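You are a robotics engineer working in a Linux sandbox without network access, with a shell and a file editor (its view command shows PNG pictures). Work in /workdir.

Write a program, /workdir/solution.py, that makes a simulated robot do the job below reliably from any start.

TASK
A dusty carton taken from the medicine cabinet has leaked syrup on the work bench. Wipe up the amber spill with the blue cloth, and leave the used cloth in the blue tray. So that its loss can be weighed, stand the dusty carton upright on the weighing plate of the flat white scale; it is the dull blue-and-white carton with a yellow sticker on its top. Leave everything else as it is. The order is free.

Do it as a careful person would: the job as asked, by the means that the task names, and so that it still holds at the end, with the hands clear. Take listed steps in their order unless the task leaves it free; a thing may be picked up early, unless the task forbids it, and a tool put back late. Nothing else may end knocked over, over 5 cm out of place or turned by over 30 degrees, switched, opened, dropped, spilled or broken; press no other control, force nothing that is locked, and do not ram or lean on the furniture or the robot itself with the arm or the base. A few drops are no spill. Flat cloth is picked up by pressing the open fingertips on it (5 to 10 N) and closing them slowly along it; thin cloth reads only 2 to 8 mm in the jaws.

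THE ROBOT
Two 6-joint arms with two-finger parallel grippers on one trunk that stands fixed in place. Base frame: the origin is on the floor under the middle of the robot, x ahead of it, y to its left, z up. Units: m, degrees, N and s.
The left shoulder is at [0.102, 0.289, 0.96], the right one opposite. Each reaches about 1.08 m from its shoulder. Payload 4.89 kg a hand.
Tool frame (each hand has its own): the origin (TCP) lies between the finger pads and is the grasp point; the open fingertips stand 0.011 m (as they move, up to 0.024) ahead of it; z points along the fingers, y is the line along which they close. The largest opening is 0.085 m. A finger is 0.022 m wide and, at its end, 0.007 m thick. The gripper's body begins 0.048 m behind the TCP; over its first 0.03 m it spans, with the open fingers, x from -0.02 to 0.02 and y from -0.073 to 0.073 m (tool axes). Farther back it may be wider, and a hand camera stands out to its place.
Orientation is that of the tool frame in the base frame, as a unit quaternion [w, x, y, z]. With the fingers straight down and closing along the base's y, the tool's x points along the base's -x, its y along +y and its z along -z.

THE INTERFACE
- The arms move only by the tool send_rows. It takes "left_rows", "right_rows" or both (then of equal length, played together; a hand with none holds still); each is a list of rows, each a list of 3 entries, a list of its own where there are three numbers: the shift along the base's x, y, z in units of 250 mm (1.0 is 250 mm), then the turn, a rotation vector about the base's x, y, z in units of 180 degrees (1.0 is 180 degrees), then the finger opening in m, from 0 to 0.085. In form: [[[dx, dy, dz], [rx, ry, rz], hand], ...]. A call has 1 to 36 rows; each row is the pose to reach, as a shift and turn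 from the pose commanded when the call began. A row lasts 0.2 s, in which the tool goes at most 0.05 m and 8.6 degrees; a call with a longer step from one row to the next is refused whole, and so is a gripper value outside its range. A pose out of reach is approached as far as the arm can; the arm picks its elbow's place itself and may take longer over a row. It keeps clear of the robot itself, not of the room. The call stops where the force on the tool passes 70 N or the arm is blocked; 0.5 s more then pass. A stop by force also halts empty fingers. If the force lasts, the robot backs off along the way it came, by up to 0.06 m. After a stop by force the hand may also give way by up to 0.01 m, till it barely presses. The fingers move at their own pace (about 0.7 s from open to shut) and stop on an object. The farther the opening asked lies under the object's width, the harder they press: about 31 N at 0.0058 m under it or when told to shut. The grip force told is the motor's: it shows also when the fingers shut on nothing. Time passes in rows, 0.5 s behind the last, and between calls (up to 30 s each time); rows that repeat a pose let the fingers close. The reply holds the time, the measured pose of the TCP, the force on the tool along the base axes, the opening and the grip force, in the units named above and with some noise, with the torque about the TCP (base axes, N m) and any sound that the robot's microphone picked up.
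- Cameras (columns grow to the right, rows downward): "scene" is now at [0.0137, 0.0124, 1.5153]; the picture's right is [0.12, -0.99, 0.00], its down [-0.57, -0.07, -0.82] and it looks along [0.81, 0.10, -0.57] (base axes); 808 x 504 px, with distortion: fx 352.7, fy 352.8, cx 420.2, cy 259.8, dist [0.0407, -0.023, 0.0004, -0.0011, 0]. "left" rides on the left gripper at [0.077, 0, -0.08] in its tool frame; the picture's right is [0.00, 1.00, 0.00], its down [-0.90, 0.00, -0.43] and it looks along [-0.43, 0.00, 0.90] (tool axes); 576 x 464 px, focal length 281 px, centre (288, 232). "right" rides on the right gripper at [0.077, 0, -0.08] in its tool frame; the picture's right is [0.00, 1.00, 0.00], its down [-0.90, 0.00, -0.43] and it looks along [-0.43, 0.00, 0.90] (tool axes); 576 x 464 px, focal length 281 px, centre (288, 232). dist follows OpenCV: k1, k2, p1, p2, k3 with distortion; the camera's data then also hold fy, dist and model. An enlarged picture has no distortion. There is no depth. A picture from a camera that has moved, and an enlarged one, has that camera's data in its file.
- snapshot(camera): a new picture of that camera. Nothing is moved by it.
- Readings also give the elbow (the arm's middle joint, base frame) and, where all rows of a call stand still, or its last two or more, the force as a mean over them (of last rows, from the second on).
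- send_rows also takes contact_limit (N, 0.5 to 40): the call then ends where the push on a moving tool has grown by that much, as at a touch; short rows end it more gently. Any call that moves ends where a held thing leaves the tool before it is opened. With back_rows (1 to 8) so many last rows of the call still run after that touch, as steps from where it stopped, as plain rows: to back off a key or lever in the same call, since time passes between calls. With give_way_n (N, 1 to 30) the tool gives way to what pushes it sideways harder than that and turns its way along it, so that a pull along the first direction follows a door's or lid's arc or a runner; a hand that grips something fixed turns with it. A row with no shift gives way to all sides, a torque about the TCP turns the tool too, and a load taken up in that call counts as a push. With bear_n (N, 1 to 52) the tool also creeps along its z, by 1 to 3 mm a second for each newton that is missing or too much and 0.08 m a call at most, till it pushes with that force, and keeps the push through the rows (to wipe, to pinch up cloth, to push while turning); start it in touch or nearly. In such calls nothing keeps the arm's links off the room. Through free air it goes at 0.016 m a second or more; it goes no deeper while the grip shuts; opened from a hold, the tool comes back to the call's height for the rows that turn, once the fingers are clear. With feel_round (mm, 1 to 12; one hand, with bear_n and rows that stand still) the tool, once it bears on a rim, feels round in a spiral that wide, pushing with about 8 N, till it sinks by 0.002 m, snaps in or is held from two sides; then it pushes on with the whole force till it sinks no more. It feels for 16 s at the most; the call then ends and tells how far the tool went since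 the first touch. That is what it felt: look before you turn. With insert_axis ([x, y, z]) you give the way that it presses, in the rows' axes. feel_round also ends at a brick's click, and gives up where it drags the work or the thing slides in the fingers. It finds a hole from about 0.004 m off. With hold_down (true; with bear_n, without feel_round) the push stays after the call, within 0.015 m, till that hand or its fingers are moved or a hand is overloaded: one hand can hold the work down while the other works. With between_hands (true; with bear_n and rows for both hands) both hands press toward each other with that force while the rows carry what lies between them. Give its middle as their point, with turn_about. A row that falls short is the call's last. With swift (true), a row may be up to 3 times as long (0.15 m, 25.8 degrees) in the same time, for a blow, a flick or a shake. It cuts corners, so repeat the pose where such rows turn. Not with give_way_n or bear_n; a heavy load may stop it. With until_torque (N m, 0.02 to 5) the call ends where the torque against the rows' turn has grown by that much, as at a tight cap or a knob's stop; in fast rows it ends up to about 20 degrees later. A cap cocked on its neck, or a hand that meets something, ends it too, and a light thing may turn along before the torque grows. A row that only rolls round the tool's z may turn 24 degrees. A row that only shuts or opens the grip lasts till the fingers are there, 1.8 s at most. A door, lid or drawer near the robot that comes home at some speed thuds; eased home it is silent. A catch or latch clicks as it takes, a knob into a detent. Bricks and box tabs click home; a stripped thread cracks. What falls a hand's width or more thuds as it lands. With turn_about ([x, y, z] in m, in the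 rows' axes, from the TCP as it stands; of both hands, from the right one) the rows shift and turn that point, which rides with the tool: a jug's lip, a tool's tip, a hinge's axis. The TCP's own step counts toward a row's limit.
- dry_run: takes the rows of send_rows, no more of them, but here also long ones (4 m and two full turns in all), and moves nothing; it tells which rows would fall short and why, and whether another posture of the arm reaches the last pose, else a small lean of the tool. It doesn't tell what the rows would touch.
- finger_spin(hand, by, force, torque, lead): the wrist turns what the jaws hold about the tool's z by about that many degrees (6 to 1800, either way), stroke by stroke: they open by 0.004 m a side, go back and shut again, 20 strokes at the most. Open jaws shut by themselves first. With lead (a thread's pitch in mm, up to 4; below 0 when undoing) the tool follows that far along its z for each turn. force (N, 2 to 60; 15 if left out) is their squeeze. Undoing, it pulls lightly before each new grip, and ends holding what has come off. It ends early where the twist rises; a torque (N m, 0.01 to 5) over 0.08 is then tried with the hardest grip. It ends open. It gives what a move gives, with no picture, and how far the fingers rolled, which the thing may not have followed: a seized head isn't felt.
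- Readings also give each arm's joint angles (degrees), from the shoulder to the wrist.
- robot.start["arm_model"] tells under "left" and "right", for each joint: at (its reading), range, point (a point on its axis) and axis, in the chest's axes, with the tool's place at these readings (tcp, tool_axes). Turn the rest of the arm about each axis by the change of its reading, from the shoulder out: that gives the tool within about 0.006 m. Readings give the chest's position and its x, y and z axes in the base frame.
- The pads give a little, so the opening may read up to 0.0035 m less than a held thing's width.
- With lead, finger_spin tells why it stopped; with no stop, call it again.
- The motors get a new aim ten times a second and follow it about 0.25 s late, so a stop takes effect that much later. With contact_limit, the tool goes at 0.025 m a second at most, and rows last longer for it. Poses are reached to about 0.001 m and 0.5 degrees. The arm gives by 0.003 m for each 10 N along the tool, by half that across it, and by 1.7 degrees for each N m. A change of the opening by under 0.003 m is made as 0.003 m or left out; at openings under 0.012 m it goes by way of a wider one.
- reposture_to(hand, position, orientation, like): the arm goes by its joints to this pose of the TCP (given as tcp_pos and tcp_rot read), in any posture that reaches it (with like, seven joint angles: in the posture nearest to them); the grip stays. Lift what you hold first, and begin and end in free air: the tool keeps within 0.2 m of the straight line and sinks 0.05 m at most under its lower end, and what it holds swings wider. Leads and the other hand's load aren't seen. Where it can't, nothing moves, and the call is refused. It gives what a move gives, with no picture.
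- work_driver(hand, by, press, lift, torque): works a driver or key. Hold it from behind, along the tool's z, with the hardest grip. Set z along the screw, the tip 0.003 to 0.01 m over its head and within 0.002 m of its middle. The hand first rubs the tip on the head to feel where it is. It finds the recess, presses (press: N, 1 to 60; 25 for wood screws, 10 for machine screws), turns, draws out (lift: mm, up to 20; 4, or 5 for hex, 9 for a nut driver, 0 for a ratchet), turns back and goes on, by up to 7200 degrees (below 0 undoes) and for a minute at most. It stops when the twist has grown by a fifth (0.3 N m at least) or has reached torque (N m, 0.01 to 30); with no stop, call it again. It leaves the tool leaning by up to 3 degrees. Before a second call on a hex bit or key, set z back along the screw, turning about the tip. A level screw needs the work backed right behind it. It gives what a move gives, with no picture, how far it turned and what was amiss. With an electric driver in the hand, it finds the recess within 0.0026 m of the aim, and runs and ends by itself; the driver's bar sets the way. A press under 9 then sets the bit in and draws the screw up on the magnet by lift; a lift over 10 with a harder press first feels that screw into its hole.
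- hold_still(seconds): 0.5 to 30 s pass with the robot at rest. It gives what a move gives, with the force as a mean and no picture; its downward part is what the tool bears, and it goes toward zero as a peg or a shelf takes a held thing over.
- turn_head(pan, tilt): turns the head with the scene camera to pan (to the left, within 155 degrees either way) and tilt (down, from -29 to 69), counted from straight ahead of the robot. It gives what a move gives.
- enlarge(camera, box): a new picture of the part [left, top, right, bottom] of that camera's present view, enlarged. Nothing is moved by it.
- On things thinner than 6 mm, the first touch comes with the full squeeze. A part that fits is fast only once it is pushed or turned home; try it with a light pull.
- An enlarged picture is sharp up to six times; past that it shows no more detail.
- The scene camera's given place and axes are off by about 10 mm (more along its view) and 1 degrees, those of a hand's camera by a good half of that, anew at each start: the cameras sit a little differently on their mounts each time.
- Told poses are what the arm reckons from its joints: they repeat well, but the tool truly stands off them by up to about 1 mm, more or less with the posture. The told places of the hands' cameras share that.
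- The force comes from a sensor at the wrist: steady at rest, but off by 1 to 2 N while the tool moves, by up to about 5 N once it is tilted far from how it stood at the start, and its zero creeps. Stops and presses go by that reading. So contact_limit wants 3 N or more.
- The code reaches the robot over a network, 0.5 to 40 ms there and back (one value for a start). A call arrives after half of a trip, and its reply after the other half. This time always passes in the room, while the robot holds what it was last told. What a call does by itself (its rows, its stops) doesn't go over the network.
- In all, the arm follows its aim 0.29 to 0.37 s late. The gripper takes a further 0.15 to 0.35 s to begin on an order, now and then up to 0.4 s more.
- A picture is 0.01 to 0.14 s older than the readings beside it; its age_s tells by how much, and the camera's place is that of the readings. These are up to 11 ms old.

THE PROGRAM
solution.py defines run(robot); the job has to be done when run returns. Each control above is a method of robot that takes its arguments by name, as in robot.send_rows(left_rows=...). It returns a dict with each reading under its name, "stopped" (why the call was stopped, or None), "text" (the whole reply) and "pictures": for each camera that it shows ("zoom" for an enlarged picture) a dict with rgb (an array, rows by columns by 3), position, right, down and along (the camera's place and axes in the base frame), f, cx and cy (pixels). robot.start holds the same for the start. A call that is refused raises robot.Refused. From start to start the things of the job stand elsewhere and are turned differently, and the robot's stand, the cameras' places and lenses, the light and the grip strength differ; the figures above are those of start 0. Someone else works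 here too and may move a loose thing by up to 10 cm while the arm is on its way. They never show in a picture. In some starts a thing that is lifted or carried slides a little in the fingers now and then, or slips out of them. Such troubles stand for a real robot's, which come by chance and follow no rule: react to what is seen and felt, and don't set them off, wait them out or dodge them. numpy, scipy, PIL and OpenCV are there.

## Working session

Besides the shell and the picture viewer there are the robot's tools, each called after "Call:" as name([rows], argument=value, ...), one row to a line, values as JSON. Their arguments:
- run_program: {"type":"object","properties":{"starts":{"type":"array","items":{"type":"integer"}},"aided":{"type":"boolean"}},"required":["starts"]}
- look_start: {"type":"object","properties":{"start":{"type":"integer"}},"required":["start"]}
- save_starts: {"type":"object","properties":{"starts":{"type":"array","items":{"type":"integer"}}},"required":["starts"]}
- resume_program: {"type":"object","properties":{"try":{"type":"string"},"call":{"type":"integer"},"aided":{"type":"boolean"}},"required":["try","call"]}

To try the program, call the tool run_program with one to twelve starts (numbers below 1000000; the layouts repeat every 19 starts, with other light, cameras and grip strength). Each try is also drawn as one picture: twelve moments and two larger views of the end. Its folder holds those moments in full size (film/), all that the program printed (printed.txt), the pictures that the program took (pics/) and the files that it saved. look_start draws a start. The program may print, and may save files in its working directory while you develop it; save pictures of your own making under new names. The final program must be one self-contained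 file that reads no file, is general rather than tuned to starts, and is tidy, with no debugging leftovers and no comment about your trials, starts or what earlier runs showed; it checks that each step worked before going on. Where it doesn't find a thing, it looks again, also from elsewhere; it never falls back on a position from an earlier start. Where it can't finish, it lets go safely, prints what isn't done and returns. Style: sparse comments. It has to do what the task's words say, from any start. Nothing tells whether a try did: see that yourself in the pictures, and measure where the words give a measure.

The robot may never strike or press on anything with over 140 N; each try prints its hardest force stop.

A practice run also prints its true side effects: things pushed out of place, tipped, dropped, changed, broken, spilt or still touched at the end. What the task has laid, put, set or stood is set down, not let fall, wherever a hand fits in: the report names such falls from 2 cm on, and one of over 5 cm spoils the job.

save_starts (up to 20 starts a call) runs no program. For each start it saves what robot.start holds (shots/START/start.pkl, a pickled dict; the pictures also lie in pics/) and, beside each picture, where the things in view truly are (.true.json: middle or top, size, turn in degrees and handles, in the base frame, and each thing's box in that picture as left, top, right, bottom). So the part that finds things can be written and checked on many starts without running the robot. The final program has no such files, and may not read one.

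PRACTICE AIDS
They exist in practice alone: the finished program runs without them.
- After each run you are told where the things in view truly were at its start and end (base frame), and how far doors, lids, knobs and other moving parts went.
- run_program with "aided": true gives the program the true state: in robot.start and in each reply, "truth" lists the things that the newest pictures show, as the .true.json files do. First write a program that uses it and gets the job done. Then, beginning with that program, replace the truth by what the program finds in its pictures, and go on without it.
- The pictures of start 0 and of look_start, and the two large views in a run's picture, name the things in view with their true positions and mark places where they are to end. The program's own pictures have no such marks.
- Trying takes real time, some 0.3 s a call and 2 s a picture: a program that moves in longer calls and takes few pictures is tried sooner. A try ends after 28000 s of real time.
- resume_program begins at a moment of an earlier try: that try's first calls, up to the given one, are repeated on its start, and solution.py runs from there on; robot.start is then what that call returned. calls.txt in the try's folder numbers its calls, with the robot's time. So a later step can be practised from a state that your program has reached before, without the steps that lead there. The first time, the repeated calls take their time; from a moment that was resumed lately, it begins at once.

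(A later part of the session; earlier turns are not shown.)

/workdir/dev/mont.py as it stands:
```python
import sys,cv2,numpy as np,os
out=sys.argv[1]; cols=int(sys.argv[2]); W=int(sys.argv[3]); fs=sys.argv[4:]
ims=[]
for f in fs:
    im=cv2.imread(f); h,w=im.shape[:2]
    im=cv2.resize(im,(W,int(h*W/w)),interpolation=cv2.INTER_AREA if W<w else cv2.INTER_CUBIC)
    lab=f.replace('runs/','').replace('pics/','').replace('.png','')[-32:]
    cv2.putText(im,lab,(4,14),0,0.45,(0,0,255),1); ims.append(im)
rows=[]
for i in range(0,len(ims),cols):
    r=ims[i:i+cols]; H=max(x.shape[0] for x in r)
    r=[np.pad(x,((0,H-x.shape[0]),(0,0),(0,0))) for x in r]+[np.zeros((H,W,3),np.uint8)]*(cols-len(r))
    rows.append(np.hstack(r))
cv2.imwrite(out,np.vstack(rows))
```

Call:
run_program(starts=[410007,423116,437282,441922,458402,466574,472352,489020,495128,503779,517654,529834])

```text
start 410007: the program ran to its end; ended at 195 s after 101 calls; force stops 0; side effects: none; picture: runs/013_start410007/film.png
truly, at the start (base frame, m): cleaning cloth middle [1.009, 0.202, 0.81], its own corners [[1.099, 0.152, 0.804], [0.96, 0.12, 0.801], [0.897, 0.238, 0.801], [1.063, 0.294, 0.801]], 51% lying open; blue stock tray middle [0.724, 0.525, 0.825], turned 89.0 degrees; multivitamin carton dated 01/27 middle [0.864, -0.088, 0.855], turned -6.0 degrees; bench scale pan top [0.74, -0.198, 0.818], turned 180.0 degrees; bench scale tare button middle [0.685, -0.094, 0.819], slid to -0.0 (shut 0.0, open 0.002); bench scale middle [0.74, -0.18, 0.809], turned 180.0 degrees
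truly, at the end (base frame, m): cleaning cloth middle [0.732, 0.524, 0.818], its own corners [[0.796, 0.53, 0.805], [0.695, 0.526, 0.805], [0.635, 0.523, 0.806], [0.733, 0.574, 0.805]], 25% lying open; blue stock tray middle [0.724, 0.525, 0.825], turned 89.0 degrees; multivitamin carton dated 01/27 middle [0.74, -0.2, 0.873], turned -5.0 degrees; bench scale pan top [0.74, -0.198, 0.818], turned 180.0 degrees
truly, parts that move: bench scale tare button slides from 0 (shut) to 2 (open) mm: -0 at the start, -0 to -0 on the way, -0 at the end; middle bench drawer slides from 0 (shut) to 320 (open) mm: 0 at the start, 0 to 0 on the way, 0 at the end; vitamin C syrup carton flap turns from 0 (shut) to 170 (open) degrees: -0 at the start, -0 to -0 on the way, -0 at the end; multivitamin carton flap turns from 0 (shut) to 170 (open) degrees: -0 at the start, -0 to -0 on the way, -0 at the end; cough syrup carton flap turns from 0 (shut) to 170 (open) degrees: 125 at the start, 125 to 125 on the way, 125 at the end; spray bottle trigger turns from 0 (shut) to 20 (open) degrees: -0 at the start, -0 to -0 on the way, -0 at the end; hand rub pump slides from 0 (shut) to 13 (open) mm: -0 at the start, -0 to -0 on the way, -0 at the end; left bench drawer slides from 0 (shut) to 320 (open) mm: 0 at the start, 0 to 0 on the way, 0 at the end

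start 423116: the program ran to its end; ended at 212 s after 117 calls; force stops 0; side effects: none; picture: runs/013_start423116/film.png
truly, at the start (base frame, m): cleaning cloth middle [1.009, 0.102, 0.81], its own corners [[1.099, 0.052, 0.804], [0.96, 0.02, 0.801], [0.897, 0.138, 0.801], [1.063, 0.194, 0.801]], 51% lying open; blue stock tray middle [0.743, 0.374, 0.825], turned 161.0 degrees; multivitamin carton dated 01/27 middle [0.864, -0.083, 0.855], turned -178.0 degrees; bench scale pan top [0.74, -0.298, 0.818], turned 180.0 degrees; bench scale tare button middle [0.685, -0.194, 0.819], slid to -0.0 (shut 0.0, open 0.002); bench scale middle [0.74, -0.28, 0.809], turned 180.0 degrees; vitamin C syrup carton flap middle [0.94, 0.34, 0.915], turned to -0.0 degrees (shut 0.0, open 170.0); multivitamin carton flap middle [0.94, 0.25, 0.911], turned to -0.0 degrees (shut 0.0, open 170.0)
truly, at the end (base frame, m): cleaning cloth middle [0.746, 0.371, 0.817], its own corners [[0.816, 0.385, 0.805], [0.699, 0.379, 0.805], [0.668, 0.42, 0.811], [0.766, 0.407, 0.805]], 23% lying open; blue stock tray middle [0.743, 0.374, 0.825], turned 161.0 degrees; multivitamin carton dated 01/27 middle [0.74, -0.3, 0.873], turned -178.0 degrees; bench scale pan top [0.74, -0.298, 0.818], turned 180.0 degrees
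truly, parts that move: bench scale tare button slides from 0 (shut) to 2 (open) mm: -0 at the start, -0 to -0 on the way, -0 at the end; vitamin C syrup carton flap turns from 0 (shut) to 170 (open) degrees: -0 at the start, -0 to -0 on the way, -0 at the end; multivitamin carton flap turns from 0 (shut) to 170 (open) degrees: -0 at the start, -0 to -0 on the way, -0 at the end; middle bench drawer slides from 0 (shut) to 320 (open) mm: 0 at the start, 0 to 0 on the way, 0 at the end; spray bottle trigger turns from 0 (shut) to 20 (open) degrees: -0 at the start, -0 to -0 on the way, -0 at the end; cough syrup carton flap turns from 0 (shut) to 170 (open) degrees: 125 at the start, 125 to 125 on the way, 125 at the end; left bench drawer slides from 0 (shut) to 320 (open) mm: 0 at the start, 0 to 0 on the way, 0 at the end; hand rub pump slides from 0 (shut) to 13 (open) mm: -0 at the start, -0 to -0 on the way, -0 at the end

start 437282: the program ran to its end; ended at 226 s after 114 calls; force stops 0; side effects: none; picture: runs/013_start437282/film.png
truly, at the start (base frame, m): cleaning cloth middle [1.009, 0.152, 0.81], its own corners [[1.099, 0.102, 0.804], [0.96, 0.07, 0.801], [0.896, 0.189, 0.801], [1.063, 0.244, 0.801]], 51% lying open; blue stock tray middle [0.727, 0.537, 0.825], turned 91.0 degrees; multivitamin carton dated 01/27 middle [0.907, 0.004, 0.855], turned -50.0 degrees; bench scale pan top [0.74, -0.248, 0.818], turned 180.0 degrees; vitamin C syrup carton flap middle [0.94, 0.39, 0.915], turned to -0.0 degrees (shut 0.0, open 170.0); bench scale tare button middle [0.685, -0.144, 0.819], slid to -0.0 (shut 0.0, open 0.002); multivitamin carton flap middle [0.94, 0.3, 0.911], turned to -0.0 degrees (shut 0.0, open 170.0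); opened vitamin C syrup carton middle [0.94, 0.39, 0.857], turned -94.0 degrees; opened multivitamin carton middle [0.94, 0.3, 0.855], turned -90.0 degrees
truly, at the end (base frame, m): cleaning cloth middle [0.741, 0.541, 0.817], its own corners [[0.78, 0.588, 0.805], [0.695, 0.51, 0.805], [0.692, 0.471, 0.815], [0.725, 0.579, 0.805]], 31% lying open; blue stock tray middle [0.727, 0.537, 0.825], turned 91.0 degrees; multivitamin carton dated 01/27 middle [0.741, -0.246, 0.873], turned -50.0 degrees; bench scale pan top [0.74, -0.248, 0.818], turned 180.0 degrees
truly, parts that move: vitamin C syrup carton flap turns from 0 (shut) to 170 (open) degrees: -0 at the start, -0 to -0 on the way, -0 at the end; bench scale tare button slides from 0 (shut) to 2 (open) mm: -0 at the start, -0 to -0 on the way, -0 at the end; multivitamin carton flap turns from 0 (shut) to 170 (open) degrees: -0 at the start, -0 to -0 on the way, -0 at the end; middle bench drawer slides from 0 (shut) to 320 (open) mm: 0 at the start, 0 to 0 on the way, 0 at the end; spray bottle trigger turns from 0 (shut) to 20 (open) degrees: -0 at the start, -0 to -0 on the way, -0 at the end; cough syrup carton flap turns from 0 (shut) to 170 (open) degrees: 125 at the start, 125 to 125 on the way, 125 at the end; hand rub pump slides from 0 (shut) to 13 (open) mm: -0 at the start, -0 to -0 on the way, -0 at the end; left bench drawer slides from 0 (shut) to 320 (open) mm: 0 at the start, 0 to 0 on the way, 0 at the end

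start 441922: the program ran to its end; ended at 213 s after 112 calls; force stops 0; side effects: none; picture: runs/013_start441922/film.png
truly, at the start (base frame, m): cleaning cloth middle [1.059, 0.152, 0.81], its own corners [[1.149, 0.102, 0.804], [1.01, 0.07, 0.801], [0.947, 0.188, 0.801], [1.113, 0.244, 0.801]], 51% lying open; blue stock tray middle [0.763, 0.425, 0.825], turned -174.0 degrees; multivitamin carton dated 01/27 middle [0.723, -0.051, 0.855], turned -8.0 degrees; bench scale pan top [0.79, -0.248, 0.818], turned 180.0 degrees; bench scale tare button middle [0.735, -0.144, 0.819], slid to -0.0 (shut 0.0, open 0.002); bench scale middle [0.79, -0.23, 0.809], turned 180.0 degrees
truly, at the end (base frame, m): cleaning cloth middle [0.771, 0.42, 0.82], its own corners [[0.844, 0.452, 0.805], [0.714, 0.418, 0.805], [0.686, 0.381, 0.81], [0.76, 0.443, 0.805]], 25% lying open; blue stock tray middle [0.763, 0.425, 0.825], turned -174.0 degrees; multivitamin carton dated 01/27 middle [0.792, -0.25, 0.873], turned -8.0 degrees; bench scale pan top [0.79, -0.248, 0.818], turned 180.0 degrees
truly, parts that move: bench scale tare button slides from 0 (shut) to 2 (open) mm: -0 at the start, -0 to -0 on the way, -0 at the end; middle bench drawer slides from 0 (shut) to 320 (open) mm: 0 at the start, 0 to 0 on the way, 0 at the end; multivitamin carton flap turns from 0 (shut) to 170 (open) degrees: -0 at the start, -0 to -0 on the way, -0 at the end; vitamin C syrup carton flap turns from 0 (shut) to 170 (open) degrees: -0 at the start, -0 to -0 on the way, -0 at the end; cough syrup carton flap turns from 0 (shut) to 170 (open) degrees: 125 at the start, 125 to 125 on the way, 125 at the end; left bench drawer slides from 0 (shut) to 320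 (open) mm: 0 at the start, 0 to 0 on the way, 0 at the end; spray bottle trigger turns from 0 (shut) to 20 (open) degrees: -0 at the start, -0 to -0 on the way, -0 at the end; hand rub pump slides from 0 (shut) to 13 (open) mm: -0 at the start, -0 to -0 on the way, -0 at the end

start 458402: the program ran to its end; ended at 240 s after 125 calls; force stops 0; side effects: none; picture: runs/013_start458402/film.png
truly, at the start (base frame, m): cleaning cloth middle [1.009, 0.202, 0.81], its own corners [[1.099, 0.152, 0.804], [0.96, 0.12, 0.801], [0.897, 0.238, 0.801], [1.063, 0.294, 0.801]], 51% lying open; blue stock tray middle [0.77, 0.498, 0.825], turned 1.0 degrees; multivitamin carton dated 01/27 middle [0.726, 0.246, 0.855], turned -179.0 degrees; bench scale pan top [0.74, -0.198, 0.818], turned 180.0 degrees; bench scale tare button middle [0.685, -0.094, 0.819], slid to -0.0 (shut 0.0, open 0.002); bench scale middle [0.74, -0.18, 0.809], turned 180.0 degrees; vitamin C syrup carton flap middle [0.94, 0.44, 0.915], turned to -0.0 degrees (shut 0.0, open 170.0); multivitamin carton flap middle [0.94, 0.35, 0.911], turned to -0.0 degrees (shut 0.0, open 170.0); opened vitamin C syrup carton middle [0.94, 0.44, 0.857], turned -94.0 degrees; opened multivitamin carton middle [0.94, 0.35, 0.855], turned -90.0 degrees; dosing cup middle [0.94, 0.54, 0.821], turned -90.0 degrees; expired cough syrup carton middle [0.935, 0.635, 0.853], turned -96.0 degrees; multivitamin carton middle [0.935, -0.09, 0.855], turned -97.0 degrees
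truly, at the end (base frame, m): cleaning cloth middle [0.775, 0.505, 0.821], its own corners [[0.824, 0.468, 0.806], [0.784, 0.52, 0.806], [0.685, 0.483, 0.805], [0.755, 0.554, 0.805]], 24% lying open; blue stock tray middle [0.77, 0.498, 0.825], turned 1.0 degrees; multivitamin carton dated 01/27 middle [0.74, -0.196, 0.873], turned 139.0 degrees; bench scale pan top [0.74, -0.198, 0.818], turned 180.0 degrees
truly, parts that move: bench scale tare button slides from 0 (shut) to 2 (open) mm: -0 at the start, -0 to -0 on the way, -0 at the end; vitamin C syrup carton flap turns from 0 (shut) to 170 (open) degrees: -0 at the start, -0 to -0 on the way, -0 at the end; multivitamin carton flap turns from 0 (shut) to 170 (open) degrees: -0 at the start, -0 to -0 on the way, -0 at the end; middle bench drawer slides from 0 (shut) to 320 (open) mm: 0 at the start, 0 to 0 on the way, 0 at the end; cough syrup carton flap turns from 0 (shut) to 170 (open) degrees: 125 at the start, 125 to 125 on the way, 125 at the end; left bench drawer slides from 0 (shut) to 320 (open) mm: 0 at the start, 0 to 0 on the way, 0 at the end; spray bottle trigger turns from 0 (shut) to 20 (open) degrees: -0 at the start, -0 to -0 on the way, -0 at the end; hand rub pump slides from 0 (shut) to 13 (open) mm: -0 at the start, -0 to -0 on the way, -0 at the end

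start 466574: the program ran to its end; ended at 210 s after 112 calls; force stops 0; side effects: none; picture: runs/013_start466574/film.png
truly, at the start (base frame, m): cleaning cloth middle [1.009, 0.102, 0.81], its own corners [[1.099, 0.052, 0.804], [0.96, 0.02, 0.801], [0.897, 0.138, 0.801], [1.063, 0.194, 0.801]], 51% lying open; blue stock tray middle [0.693, 0.341, 0.825], turned -176.0 degrees; multivitamin carton dated 01/27 middle [0.888, -0.055, 0.855], turned -94.0 degrees; bench scale pan top [0.74, -0.298, 0.818], turned 180.0 degrees; bench scale tare button middle [0.685, -0.194, 0.819], slid to -0.0 (shut 0.0, open 0.002); bench scale middle [0.74, -0.28, 0.809], turned 180.0 degrees; multivitamin carton middle [0.935, -0.19, 0.855], turned -97.0 degrees; multivitamin carton middle [0.94, -0.28, 0.855], turned -86.0 degrees; vitamin C syrup carton middle [0.932, -0.37, 0.857], turned -79.0 degrees; vitamin C syrup carton flap middle [0.94, 0.34, 0.915], turned to -0.0 degrees (shut 0.0, open 170.0); multivitamin carton flap middle [0.94, 0.25, 0.911], turned to -0.0 degrees (shut 0.0, open 170.0); middle bench drawer middle [0.815, -0.19, 0.678], slid to 0.0 (shut 0.0, open 0.32)
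truly, at the end (base frame, m): cleaning cloth middle [0.697, 0.333, 0.82], its own corners [[0.776, 0.336, 0.805], [0.655, 0.343, 0.805], [0.604, 0.313, 0.805], [0.705, 0.359, 0.805]], 25% lying open; blue stock tray middle [0.693, 0.341, 0.825], turned -176.0 degrees; multivitamin carton dated 01/27 middle [0.74, -0.301, 0.873], turned -94.0 degrees; bench scale pan top [0.74, -0.298, 0.818], turned 180.0 degrees
truly, parts that move: bench scale tare button slides from 0 (shut) to 2 (open) mm: -0 at the start, -0 to -0 on the way, -0 at the end; vitamin C syrup carton flap turns from 0 (shut) to 170 (open) degrees: -0 at the start, -0 to -0 on the way, -0 at the end; multivitamin carton flap turns from 0 (shut) to 170 (open) degrees: -0 at the start, -0 to -0 on the way, -0 at the end; middle bench drawer slides from 0 (shut) to 320 (open) mm: 0 at the start, 0 to 0 on the way, 0 at the end; spray bottle trigger turns from 0 (shut) to 20 (open) degrees: -0 at the start, -0 to -0 on the way, -0 at the end; cough syrup carton flap turns from 0 (shut) to 170 (open) degrees: 125 at the start, 125 to 125 on the way, 125 at the end; left bench drawer slides from 0 (shut) to 320 (open) mm: 0 at the start, 0 to 0 on the way, 0 at the end; hand rub pump slides from 0 (shut) to 13 (open) mm: -0 at the start, -0 to -0 on the way, -0 at the end

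start 472352: the program ran to its end; ended at 208 s after 109 calls; force stops 0; side effects: none; picture: runs/013_start472352/film.png
truly, at the start (base frame, m): cleaning cloth middle [1.059, 0.152, 0.81], its own corners [[1.149, 0.102, 0.804], [1.01, 0.07, 0.801], [0.947, 0.188, 0.801], [1.113, 0.244, 0.801]], 51% lying open; blue stock tray middle [0.754, 0.432, 0.825], turned 171.0 degrees; multivitamin carton dated 01/27 middle [0.943, -0.038, 0.855], turned 70.0 degrees; bench scale pan top [0.79, -0.248, 0.818], turned 180.0 degrees; bench scale tare button middle [0.735, -0.144, 0.819], slid to -0.0 (shut 0.0, open 0.002); bench scale middle [0.79, -0.23, 0.809], turned 180.0 degrees
truly, at the end (base frame, m): cleaning cloth middle [0.758, 0.419, 0.819], its own corners [[0.812, 0.45, 0.805], [0.718, 0.42, 0.805], [0.755, 0.367, 0.823], [0.742, 0.455, 0.805]], 22% lying open; blue stock tray middle [0.754, 0.432, 0.825], turned 171.0 degrees; multivitamin carton dated 01/27 middle [0.787, -0.249, 0.873], turned 70.0 degrees; bench scale pan top [0.79, -0.248, 0.818], turned 180.0 degrees
truly, parts that move: bench scale tare button slides from 0 (shut) to 2 (open) mm: -0 at the start, -0 to -0 on the way, -0 at the end; middle bench drawer slides from 0 (shut) to 320 (open) mm: 0 at the start, 0 to 0 on the way, 0 at the end; multivitamin carton flap turns from 0 (shut) to 170 (open) degrees: -0 at the start, -0 to -0 on the way, -0 at the end; spray bottle trigger turns from 0 (shut) to 20 (open) degrees: -0 at the start, -0 to -0 on the way, -0 at the end; vitamin C syrup carton flap turns from 0 (shut) to 170 (open) degrees: -0 at the start, -0 to -0 on the way, -0 at the end; cough syrup carton flap turns from 0 (shut) to 170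 (open) degrees: 125 at the start, 125 to 125 on the way, 125 at the end; left bench drawer slides from 0 (shut) to 320 (open) mm: 0 at the start, 0 to 0 on the way, 0 at the end; hand rub pump slides from 0 (shut) to 13 (open) mm: -0 at the start, -0 to -0 on the way, -0 at the end

start 489020: the program ran to its end; ended at 246 s after 125 calls; force stops 0; side effects: none; picture: runs/013_start489020/film.png
truly, at the start (base frame, m): cleaning cloth middle [1.059, 0.152, 0.81], its own corners [[1.149, 0.102, 0.804], [1.01, 0.07, 0.801], [0.946, 0.189, 0.801], [1.113, 0.244, 0.801]], 51% lying open; blue stock tray middle [0.796, 0.378, 0.825], turned -165.0 degrees; multivitamin carton dated 01/27 middle [0.899, -0.055, 0.855], turned 88.0 degrees; bench scale pan top [0.79, -0.248, 0.818], turned 180.0 degrees; bench scale tare button middle [0.735, -0.144, 0.819], slid to -0.0 (shut 0.0, open 0.002); bench scale middle [0.79, -0.23, 0.809], turned 180.0 degrees
truly, at the end (base frame, m): cleaning cloth middle [0.802, 0.378, 0.818], its own corners [[0.852, 0.412, 0.805], [0.759, 0.36, 0.805], [0.707, 0.406, 0.823], [0.797, 0.403, 0.813]], 22% lying open; blue stock tray middle [0.796, 0.378, 0.825], turned -165.0 degrees; multivitamin carton dated 01/27 middle [0.795, -0.248, 0.873], turned 88.0 degrees; bench scale pan top [0.79, -0.248, 0.818], turned -180.0 degrees
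truly, parts that move: bench scale tare button slides from 0 (shut) to 2 (open) mm: -0 at the start, -0 to -0 on the way, -0 at the end; middle bench drawer slides from 0 (shut) to 320 (open) mm: 0 at the start, 0 to 0 on the way, 0 at the end; multivitamin carton flap turns from 0 (shut) to 170 (open) degrees: -0 at the start, -0 to -0 on the way, -0 at the end; spray bottle trigger turns from 0 (shut) to 20 (open) degrees: -0 at the start, -0 to -0 on the way, -0 at the end; vitamin C syrup carton flap turns from 0 (shut) to 170 (open) degrees: -0 at the start, -0 to -0 on the way, -0 at the end; cough syrup carton flap turns from 0 (shut) to 170 (open) degrees: 125 at the start, 125 to 125 on the way, 125 at the end; left bench drawer slides from 0 (shut) to 320 (open) mm: 0 at the start, 0 to 0 on the way, 0 at the end; hand rub pump slides from 0 (shut) to 13 (open) mm: -0 at the start, -0 to -0 on the way, -0 at the end

start 495128: the program ran to its end; ended at 238 s after 122 calls; force stops 0; side effects: none; picture: runs/013_start495128/film.png
truly, at the start (base frame, m): cleaning cloth middle [1.009, 0.202, 0.81], its own corners [[1.099, 0.152, 0.804], [0.96, 0.12, 0.801], [0.896, 0.239, 0.801], [1.063, 0.294, 0.801]], 51% lying open; blue stock tray middle [0.726, 0.49, 0.825], turned -168.0 degrees; multivitamin carton dated 01/27 middle [0.854, 0.069, 0.855], turned -125.0 degrees; bench scale pan top [0.74, -0.198, 0.818], turned 180.0 degrees; bench scale tare button middle [0.685, -0.094, 0.819], slid to -0.0 (shut 0.0, open 0.002); bench scale middle [0.74, -0.18, 0.809], turned 180.0 degrees; vitamin C syrup carton flap middle [0.94, 0.44, 0.915], turned to -0.0 degrees (shut 0.0, open 170.0); multivitamin carton flap middle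 [0.94, 0.35, 0.911], turned to -0.0 degrees (shut 0.0, open 170.0); opened vitamin C syrup carton middle [0.94, 0.44, 0.857], turned -94.0 degrees
truly, at the end (base frame, m): cleaning cloth middle [0.729, 0.503, 0.818], its own corners [[0.738, 0.543, 0.805], [0.698, 0.483, 0.805], [0.632, 0.491, 0.825], [0.726, 0.519, 0.805]], 22% lying open; blue stock tray middle [0.726, 0.49, 0.825], turned -168.0 degrees; multivitamin carton dated 01/27 middle [0.74, -0.201, 0.873], turned -125.0 degrees; bench scale pan top [0.74, -0.198, 0.818], turned -180.0 degrees
truly, parts that move: bench scale tare button slides from 0 (shut) to 2 (open) mm: -0 at the start, -0 to -0 on the way, -0 at the end; vitamin C syrup carton flap turns from 0 (shut) to 170 (open) degrees: -0 at the start, -0 to -0 on the way, -0 at the end; multivitamin carton flap turns from 0 (shut) to 170 (open) degrees: -0 at the start, -0 to -0 on the way, -0 at the end; middle bench drawer slides from 0 (shut) to 320 (open) mm: 0 at the start, 0 to 0 on the way, 0 at the end; cough syrup carton flap turns from 0 (shut) to 170 (open) degrees: 125 at the start, 125 to 125 on the way, 125 at the end; spray bottle trigger turns from 0 (shut) to 20 (open) degrees: -0 at the start, -0 to -0 on the way, -0 at the end; left bench drawer slides from 0 (shut) to 320 (open) mm: 0 at the start, 0 to 0 on the way, 0 at the end; hand rub pump slides from 0 (shut) to 13 (open) mm: -0 at the start, -0 to -0 on the way, -0 at the end

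start 503779: the program ran to its end; ended at 203 s after 110 calls; force stops 0; side effects: none; picture: runs/013_start503779/film.png
truly, at the start (base frame, m): cleaning cloth middle [1.009, 0.202, 0.81], its own corners [[1.099, 0.152, 0.804], [0.96, 0.12, 0.801], [0.896, 0.239, 0.801], [1.063, 0.294, 0.801]], 51% lying open; blue stock tray middle [0.773, 0.543, 0.825], turned 169.0 degrees; multivitamin carton dated 01/27 middle [0.637, 0.151, 0.855], turned 112.0 degrees; bench scale pan top [0.74, -0.198, 0.818], turned 180.0 degrees; bench scale tare button middle [0.685, -0.094, 0.819], slid to -0.0 (shut 0.0, open 0.002)
truly, at the end (base frame, m): cleaning cloth middle [0.779, 0.529, 0.818], its own corners [[0.845, 0.525, 0.805], [0.747, 0.507, 0.815], [0.736, 0.47, 0.812], [0.791, 0.559, 0.81]], 26% lying open; blue stock tray middle [0.773, 0.543, 0.825], turned 169.0 degrees; multivitamin carton dated 01/27 middle [0.744, -0.197, 0.873], turned 113.0 degrees; bench scale pan top [0.74, -0.198, 0.818], turned -180.0 degrees
truly, parts that move: bench scale tare button slides from 0 (shut) to 2 (open) mm: -0 at the start, -0 to -0 on the way, -0 at the end; middle bench drawer slides from 0 (shut) to 320 (open) mm: 0 at the start, 0 to 0 on the way, 0 at the end; multivitamin carton flap turns from 0 (shut) to 170 (open) degrees: -0 at the start, -0 to -0 on the way, -0 at the end; vitamin C syrup carton flap turns from 0 (shut) to 170 (open) degrees: -0 at the start, -0 to -0 on the way, -0 at the end; left bench drawer slides from 0 (shut) to 320 (open) mm: 0 at the start, 0 to 0 on the way, 0 at the end; cough syrup carton flap turns from 0 (shut) to 170 (open) degrees: 125 at the start, 125 to 125 on the way, 125 at the end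; spray bottle trigger turns from 0 (shut) to 20 (open) degrees: -0 at the start, -0 to -0 on the way, -0 at the end; hand rub pump slides from 0 (shut) to 13 (open) mm: -0 at the start, -0 to -0 on the way, -0 at the end

start 517654: the program ran to its end; ended at 200 s after 109 calls; force stops 0; side effects: none; picture: runs/013_start517654/film.png
truly, at the start (base frame, m): cleaning cloth middle [1.009, 0.152, 0.81], its own corners [[1.099, 0.102, 0.804], [0.96, 0.07, 0.801], [0.897, 0.188, 0.801], [1.063, 0.244, 0.801]], 51% lying open; blue stock tray middle [0.714, 0.338, 0.825], turned -5.0 degrees; multivitamin carton dated 01/27 middle [0.638, 0.036, 0.855], turned 24.0 degrees; bench scale pan top [0.74, -0.248, 0.818], turned 180.0 degrees; bench scale tare button middle [0.685, -0.144, 0.819], slid to -0.0 (shut 0.0, open 0.002); bench scale middle [0.74, -0.23, 0.809], turned 180.0 degrees; vitamin C syrup carton flap middle [0.94, 0.39, 0.915], turned to -0.0 degrees (shut 0.0, open 170.0); multivitamin carton flap middle [0.94, 0.3, 0.911], turned to -0.0 degrees (shut 0.0, open 170.0); opened vitamin C syrup carton middle [0.94, 0.39, 0.857], turned -94.0 degrees; opened multivitamin carton middle [0.94, 0.3, 0.855], turned -90.0 degrees; multivitamin carton middle [0.935, -0.14, 0.855], turned -97.0 degrees; multivitamin carton middle [0.94, -0.23, 0.855], turned -86.0 degrees; dosing cup middle [0.94, 0.49, 0.821], turned -90.0 degrees; vitamin C syrup carton middle [0.932, -0.32, 0.857], turned -79.0 degrees; lid middle [1.04, 0.4, 0.892], turned -90.0 degrees; expired cough syrup carton middle [0.935, 0.585, 0.853], turned -96.0 degrees
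truly, at the end (base frame, m): cleaning cloth middle [0.724, 0.335, 0.817], its own corners [[0.793, 0.298, 0.805], [0.685, 0.31, 0.805], [0.642, 0.379, 0.805], [0.727, 0.375, 0.805]], 27% lying open; blue stock tray middle [0.714, 0.338, 0.825], turned -5.0 degrees; multivitamin carton dated 01/27 middle [0.741, -0.248, 0.873], turned 25.0 degrees; bench scale pan top [0.74, -0.248, 0.818], turned 180.0 degrees
truly, parts that move: bench scale tare button slides from 0 (shut) to 2 (open) mm: -0 at the start, -0 to -0 on the way, -0 at the end; vitamin C syrup carton flap turns from 0 (shut) to 170 (open) degrees: -0 at the start, -0 to -0 on the way, -0 at the end; multivitamin carton flap turns from 0 (shut) to 170 (open) degrees: -0 at the start, -0 to -0 on the way, -0 at the end; middle bench drawer slides from 0 (shut) to 320 (open) mm: 0 at the start, 0 to 0 on the way, 0 at the end; left bench drawer slides from 0 (shut) to 320 (open) mm: 0 at the start, 0 to 0 on the way, 0 at the end; cough syrup carton flap turns from 0 (shut) to 170 (open) degrees: 125 at the start, 125 to 125 on the way, 125 at the end; spray bottle trigger turns from 0 (shut) to 20 (open) degrees: -0 at the start, -0 to -0 on the way, -0 at the end; hand rub pump slides from 0 (shut) to 13 (open) mm: -0 at the start, -0 to -0 on the way, -0 at the end

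start 529834: the program ran to its end; ended at 225 s after 120 calls; force stops 0; side effects: none; picture: runs/013_start529834/film.png
truly, at the start (base frame, m): cleaning cloth middle [1.009, 0.152, 0.81], its own corners [[1.099, 0.102, 0.804], [0.96, 0.07, 0.801], [0.896, 0.189, 0.801], [1.063, 0.244, 0.801]], 51% lying open; blue stock tray middle [0.72, 0.435, 0.825], turned 157.0 degrees; multivitamin carton dated 01/27 middle [0.658, 0.131, 0.855], turned 33.0 degrees; bench scale pan top [0.74, -0.248, 0.818], turned 180.0 degrees; bench scale tare button middle [0.685, -0.144, 0.819], slid to -0.0 (shut 0.0, open 0.002); vitamin C syrup carton flap middle [0.94, 0.39, 0.915], turned to -0.0 degrees (shut 0.0, open 170.0); bench scale middle [0.74, -0.23, 0.809], turned 180.0 degrees; multivitamin carton flap middle [0.94, 0.3, 0.911], turned to -0.0 degrees (shut 0.0, open 170.0); opened vitamin C syrup carton middle [0.94, 0.39, 0.857], turned -94.0 degrees; expired cough syrup carton middle [0.935, 0.585, 0.853], turned -96.0 degrees; dosing cup middle [0.94, 0.49, 0.821], turned -90.0 degrees; opened multivitamin carton middle [0.94, 0.3, 0.855], turned -90.0 degrees
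truly, at the end (base frame, m): cleaning cloth middle [0.724, 0.444, 0.819], its own corners [[0.783, 0.465, 0.805], [0.683, 0.469, 0.805], [0.688, 0.378, 0.816], [0.727, 0.452, 0.805]], 26% lying open; blue stock tray middle [0.72, 0.435, 0.825], turned 157.0 degrees; multivitamin carton dated 01/27 middle [0.739, -0.249, 0.873], turned 34.0 degrees; bench scale pan top [0.74, -0.248, 0.818], turned -180.0 degrees
truly, parts that move: bench scale tare button slides from 0 (shut) to 2 (open) mm: -0 at the start, -0 to -0 on the way, -0 at the end; vitamin C syrup carton flap turns from 0 (shut) to 170 (open) degrees: -0 at the start, -0 to -0 on the way, -0 at the end; multivitamin carton flap turns from 0 (shut) to 170 (open) degrees: -0 at the start, -0 to -0 on the way, -0 at the end; middle bench drawer slides from 0 (shut) to 320 (open) mm: 0 at the start, 0 to 0 on the way, 0 at the end; left bench drawer slides from 0 (shut) to 320 (open) mm: 0 at the start, 0 to 0 on the way, 0 at the end; cough syrup carton flap turns from 0 (shut) to 170 (open) degrees: 125 at the start, 125 to 125 on the way, 125 at the end; spray bottle trigger turns from 0 (shut) to 20 (open) degrees: -0 at the start, -0 to -0 on the way, -0 at the end; hand rub pump slides from 0 (shut) to 13 (open) mm: -0 at the start, -0 to -0 on the way, -0 at the end
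```

```bash
cd /workdir; md5sum solution.py dev/final_a.py; cat dev/ends.sh; ls runs | grep '^013'; dev/ends.sh 013; ls -la dev/ends.png
```

```text
00fa223234d0036dc508f14a5c380636  solution.py
00fa223234d0036dc508f14a5c380636  dev/final_a.py
#!/bin/bash
# last spill zoom, last tray view, last scale view of each try
fs=""
for d in /workdir/runs/$1_start*; do
 z=$(ls $d/pics/*_zoom.png | tail -2 | head -1); l=$(ls $d/pics/*_left.png | tail -1); r=$(ls $d/pics/*_right.png $d/pics/*_left.png | sort | tail -1)
 fs="$fs $z $l $r"
done
python3 /workdir/dev/mont.py /workdir/dev/ends.png 6 300 $fs
013_start410007
013_start423116
013_start437282
013_start441922
013_start458402
013_start466574
013_start472352
013_start489020
013_start495128
013_start503779
013_start517654
013_start529834
-rw-r--r-- 1 agent agent 3482105 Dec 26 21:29 dev/ends.png
```

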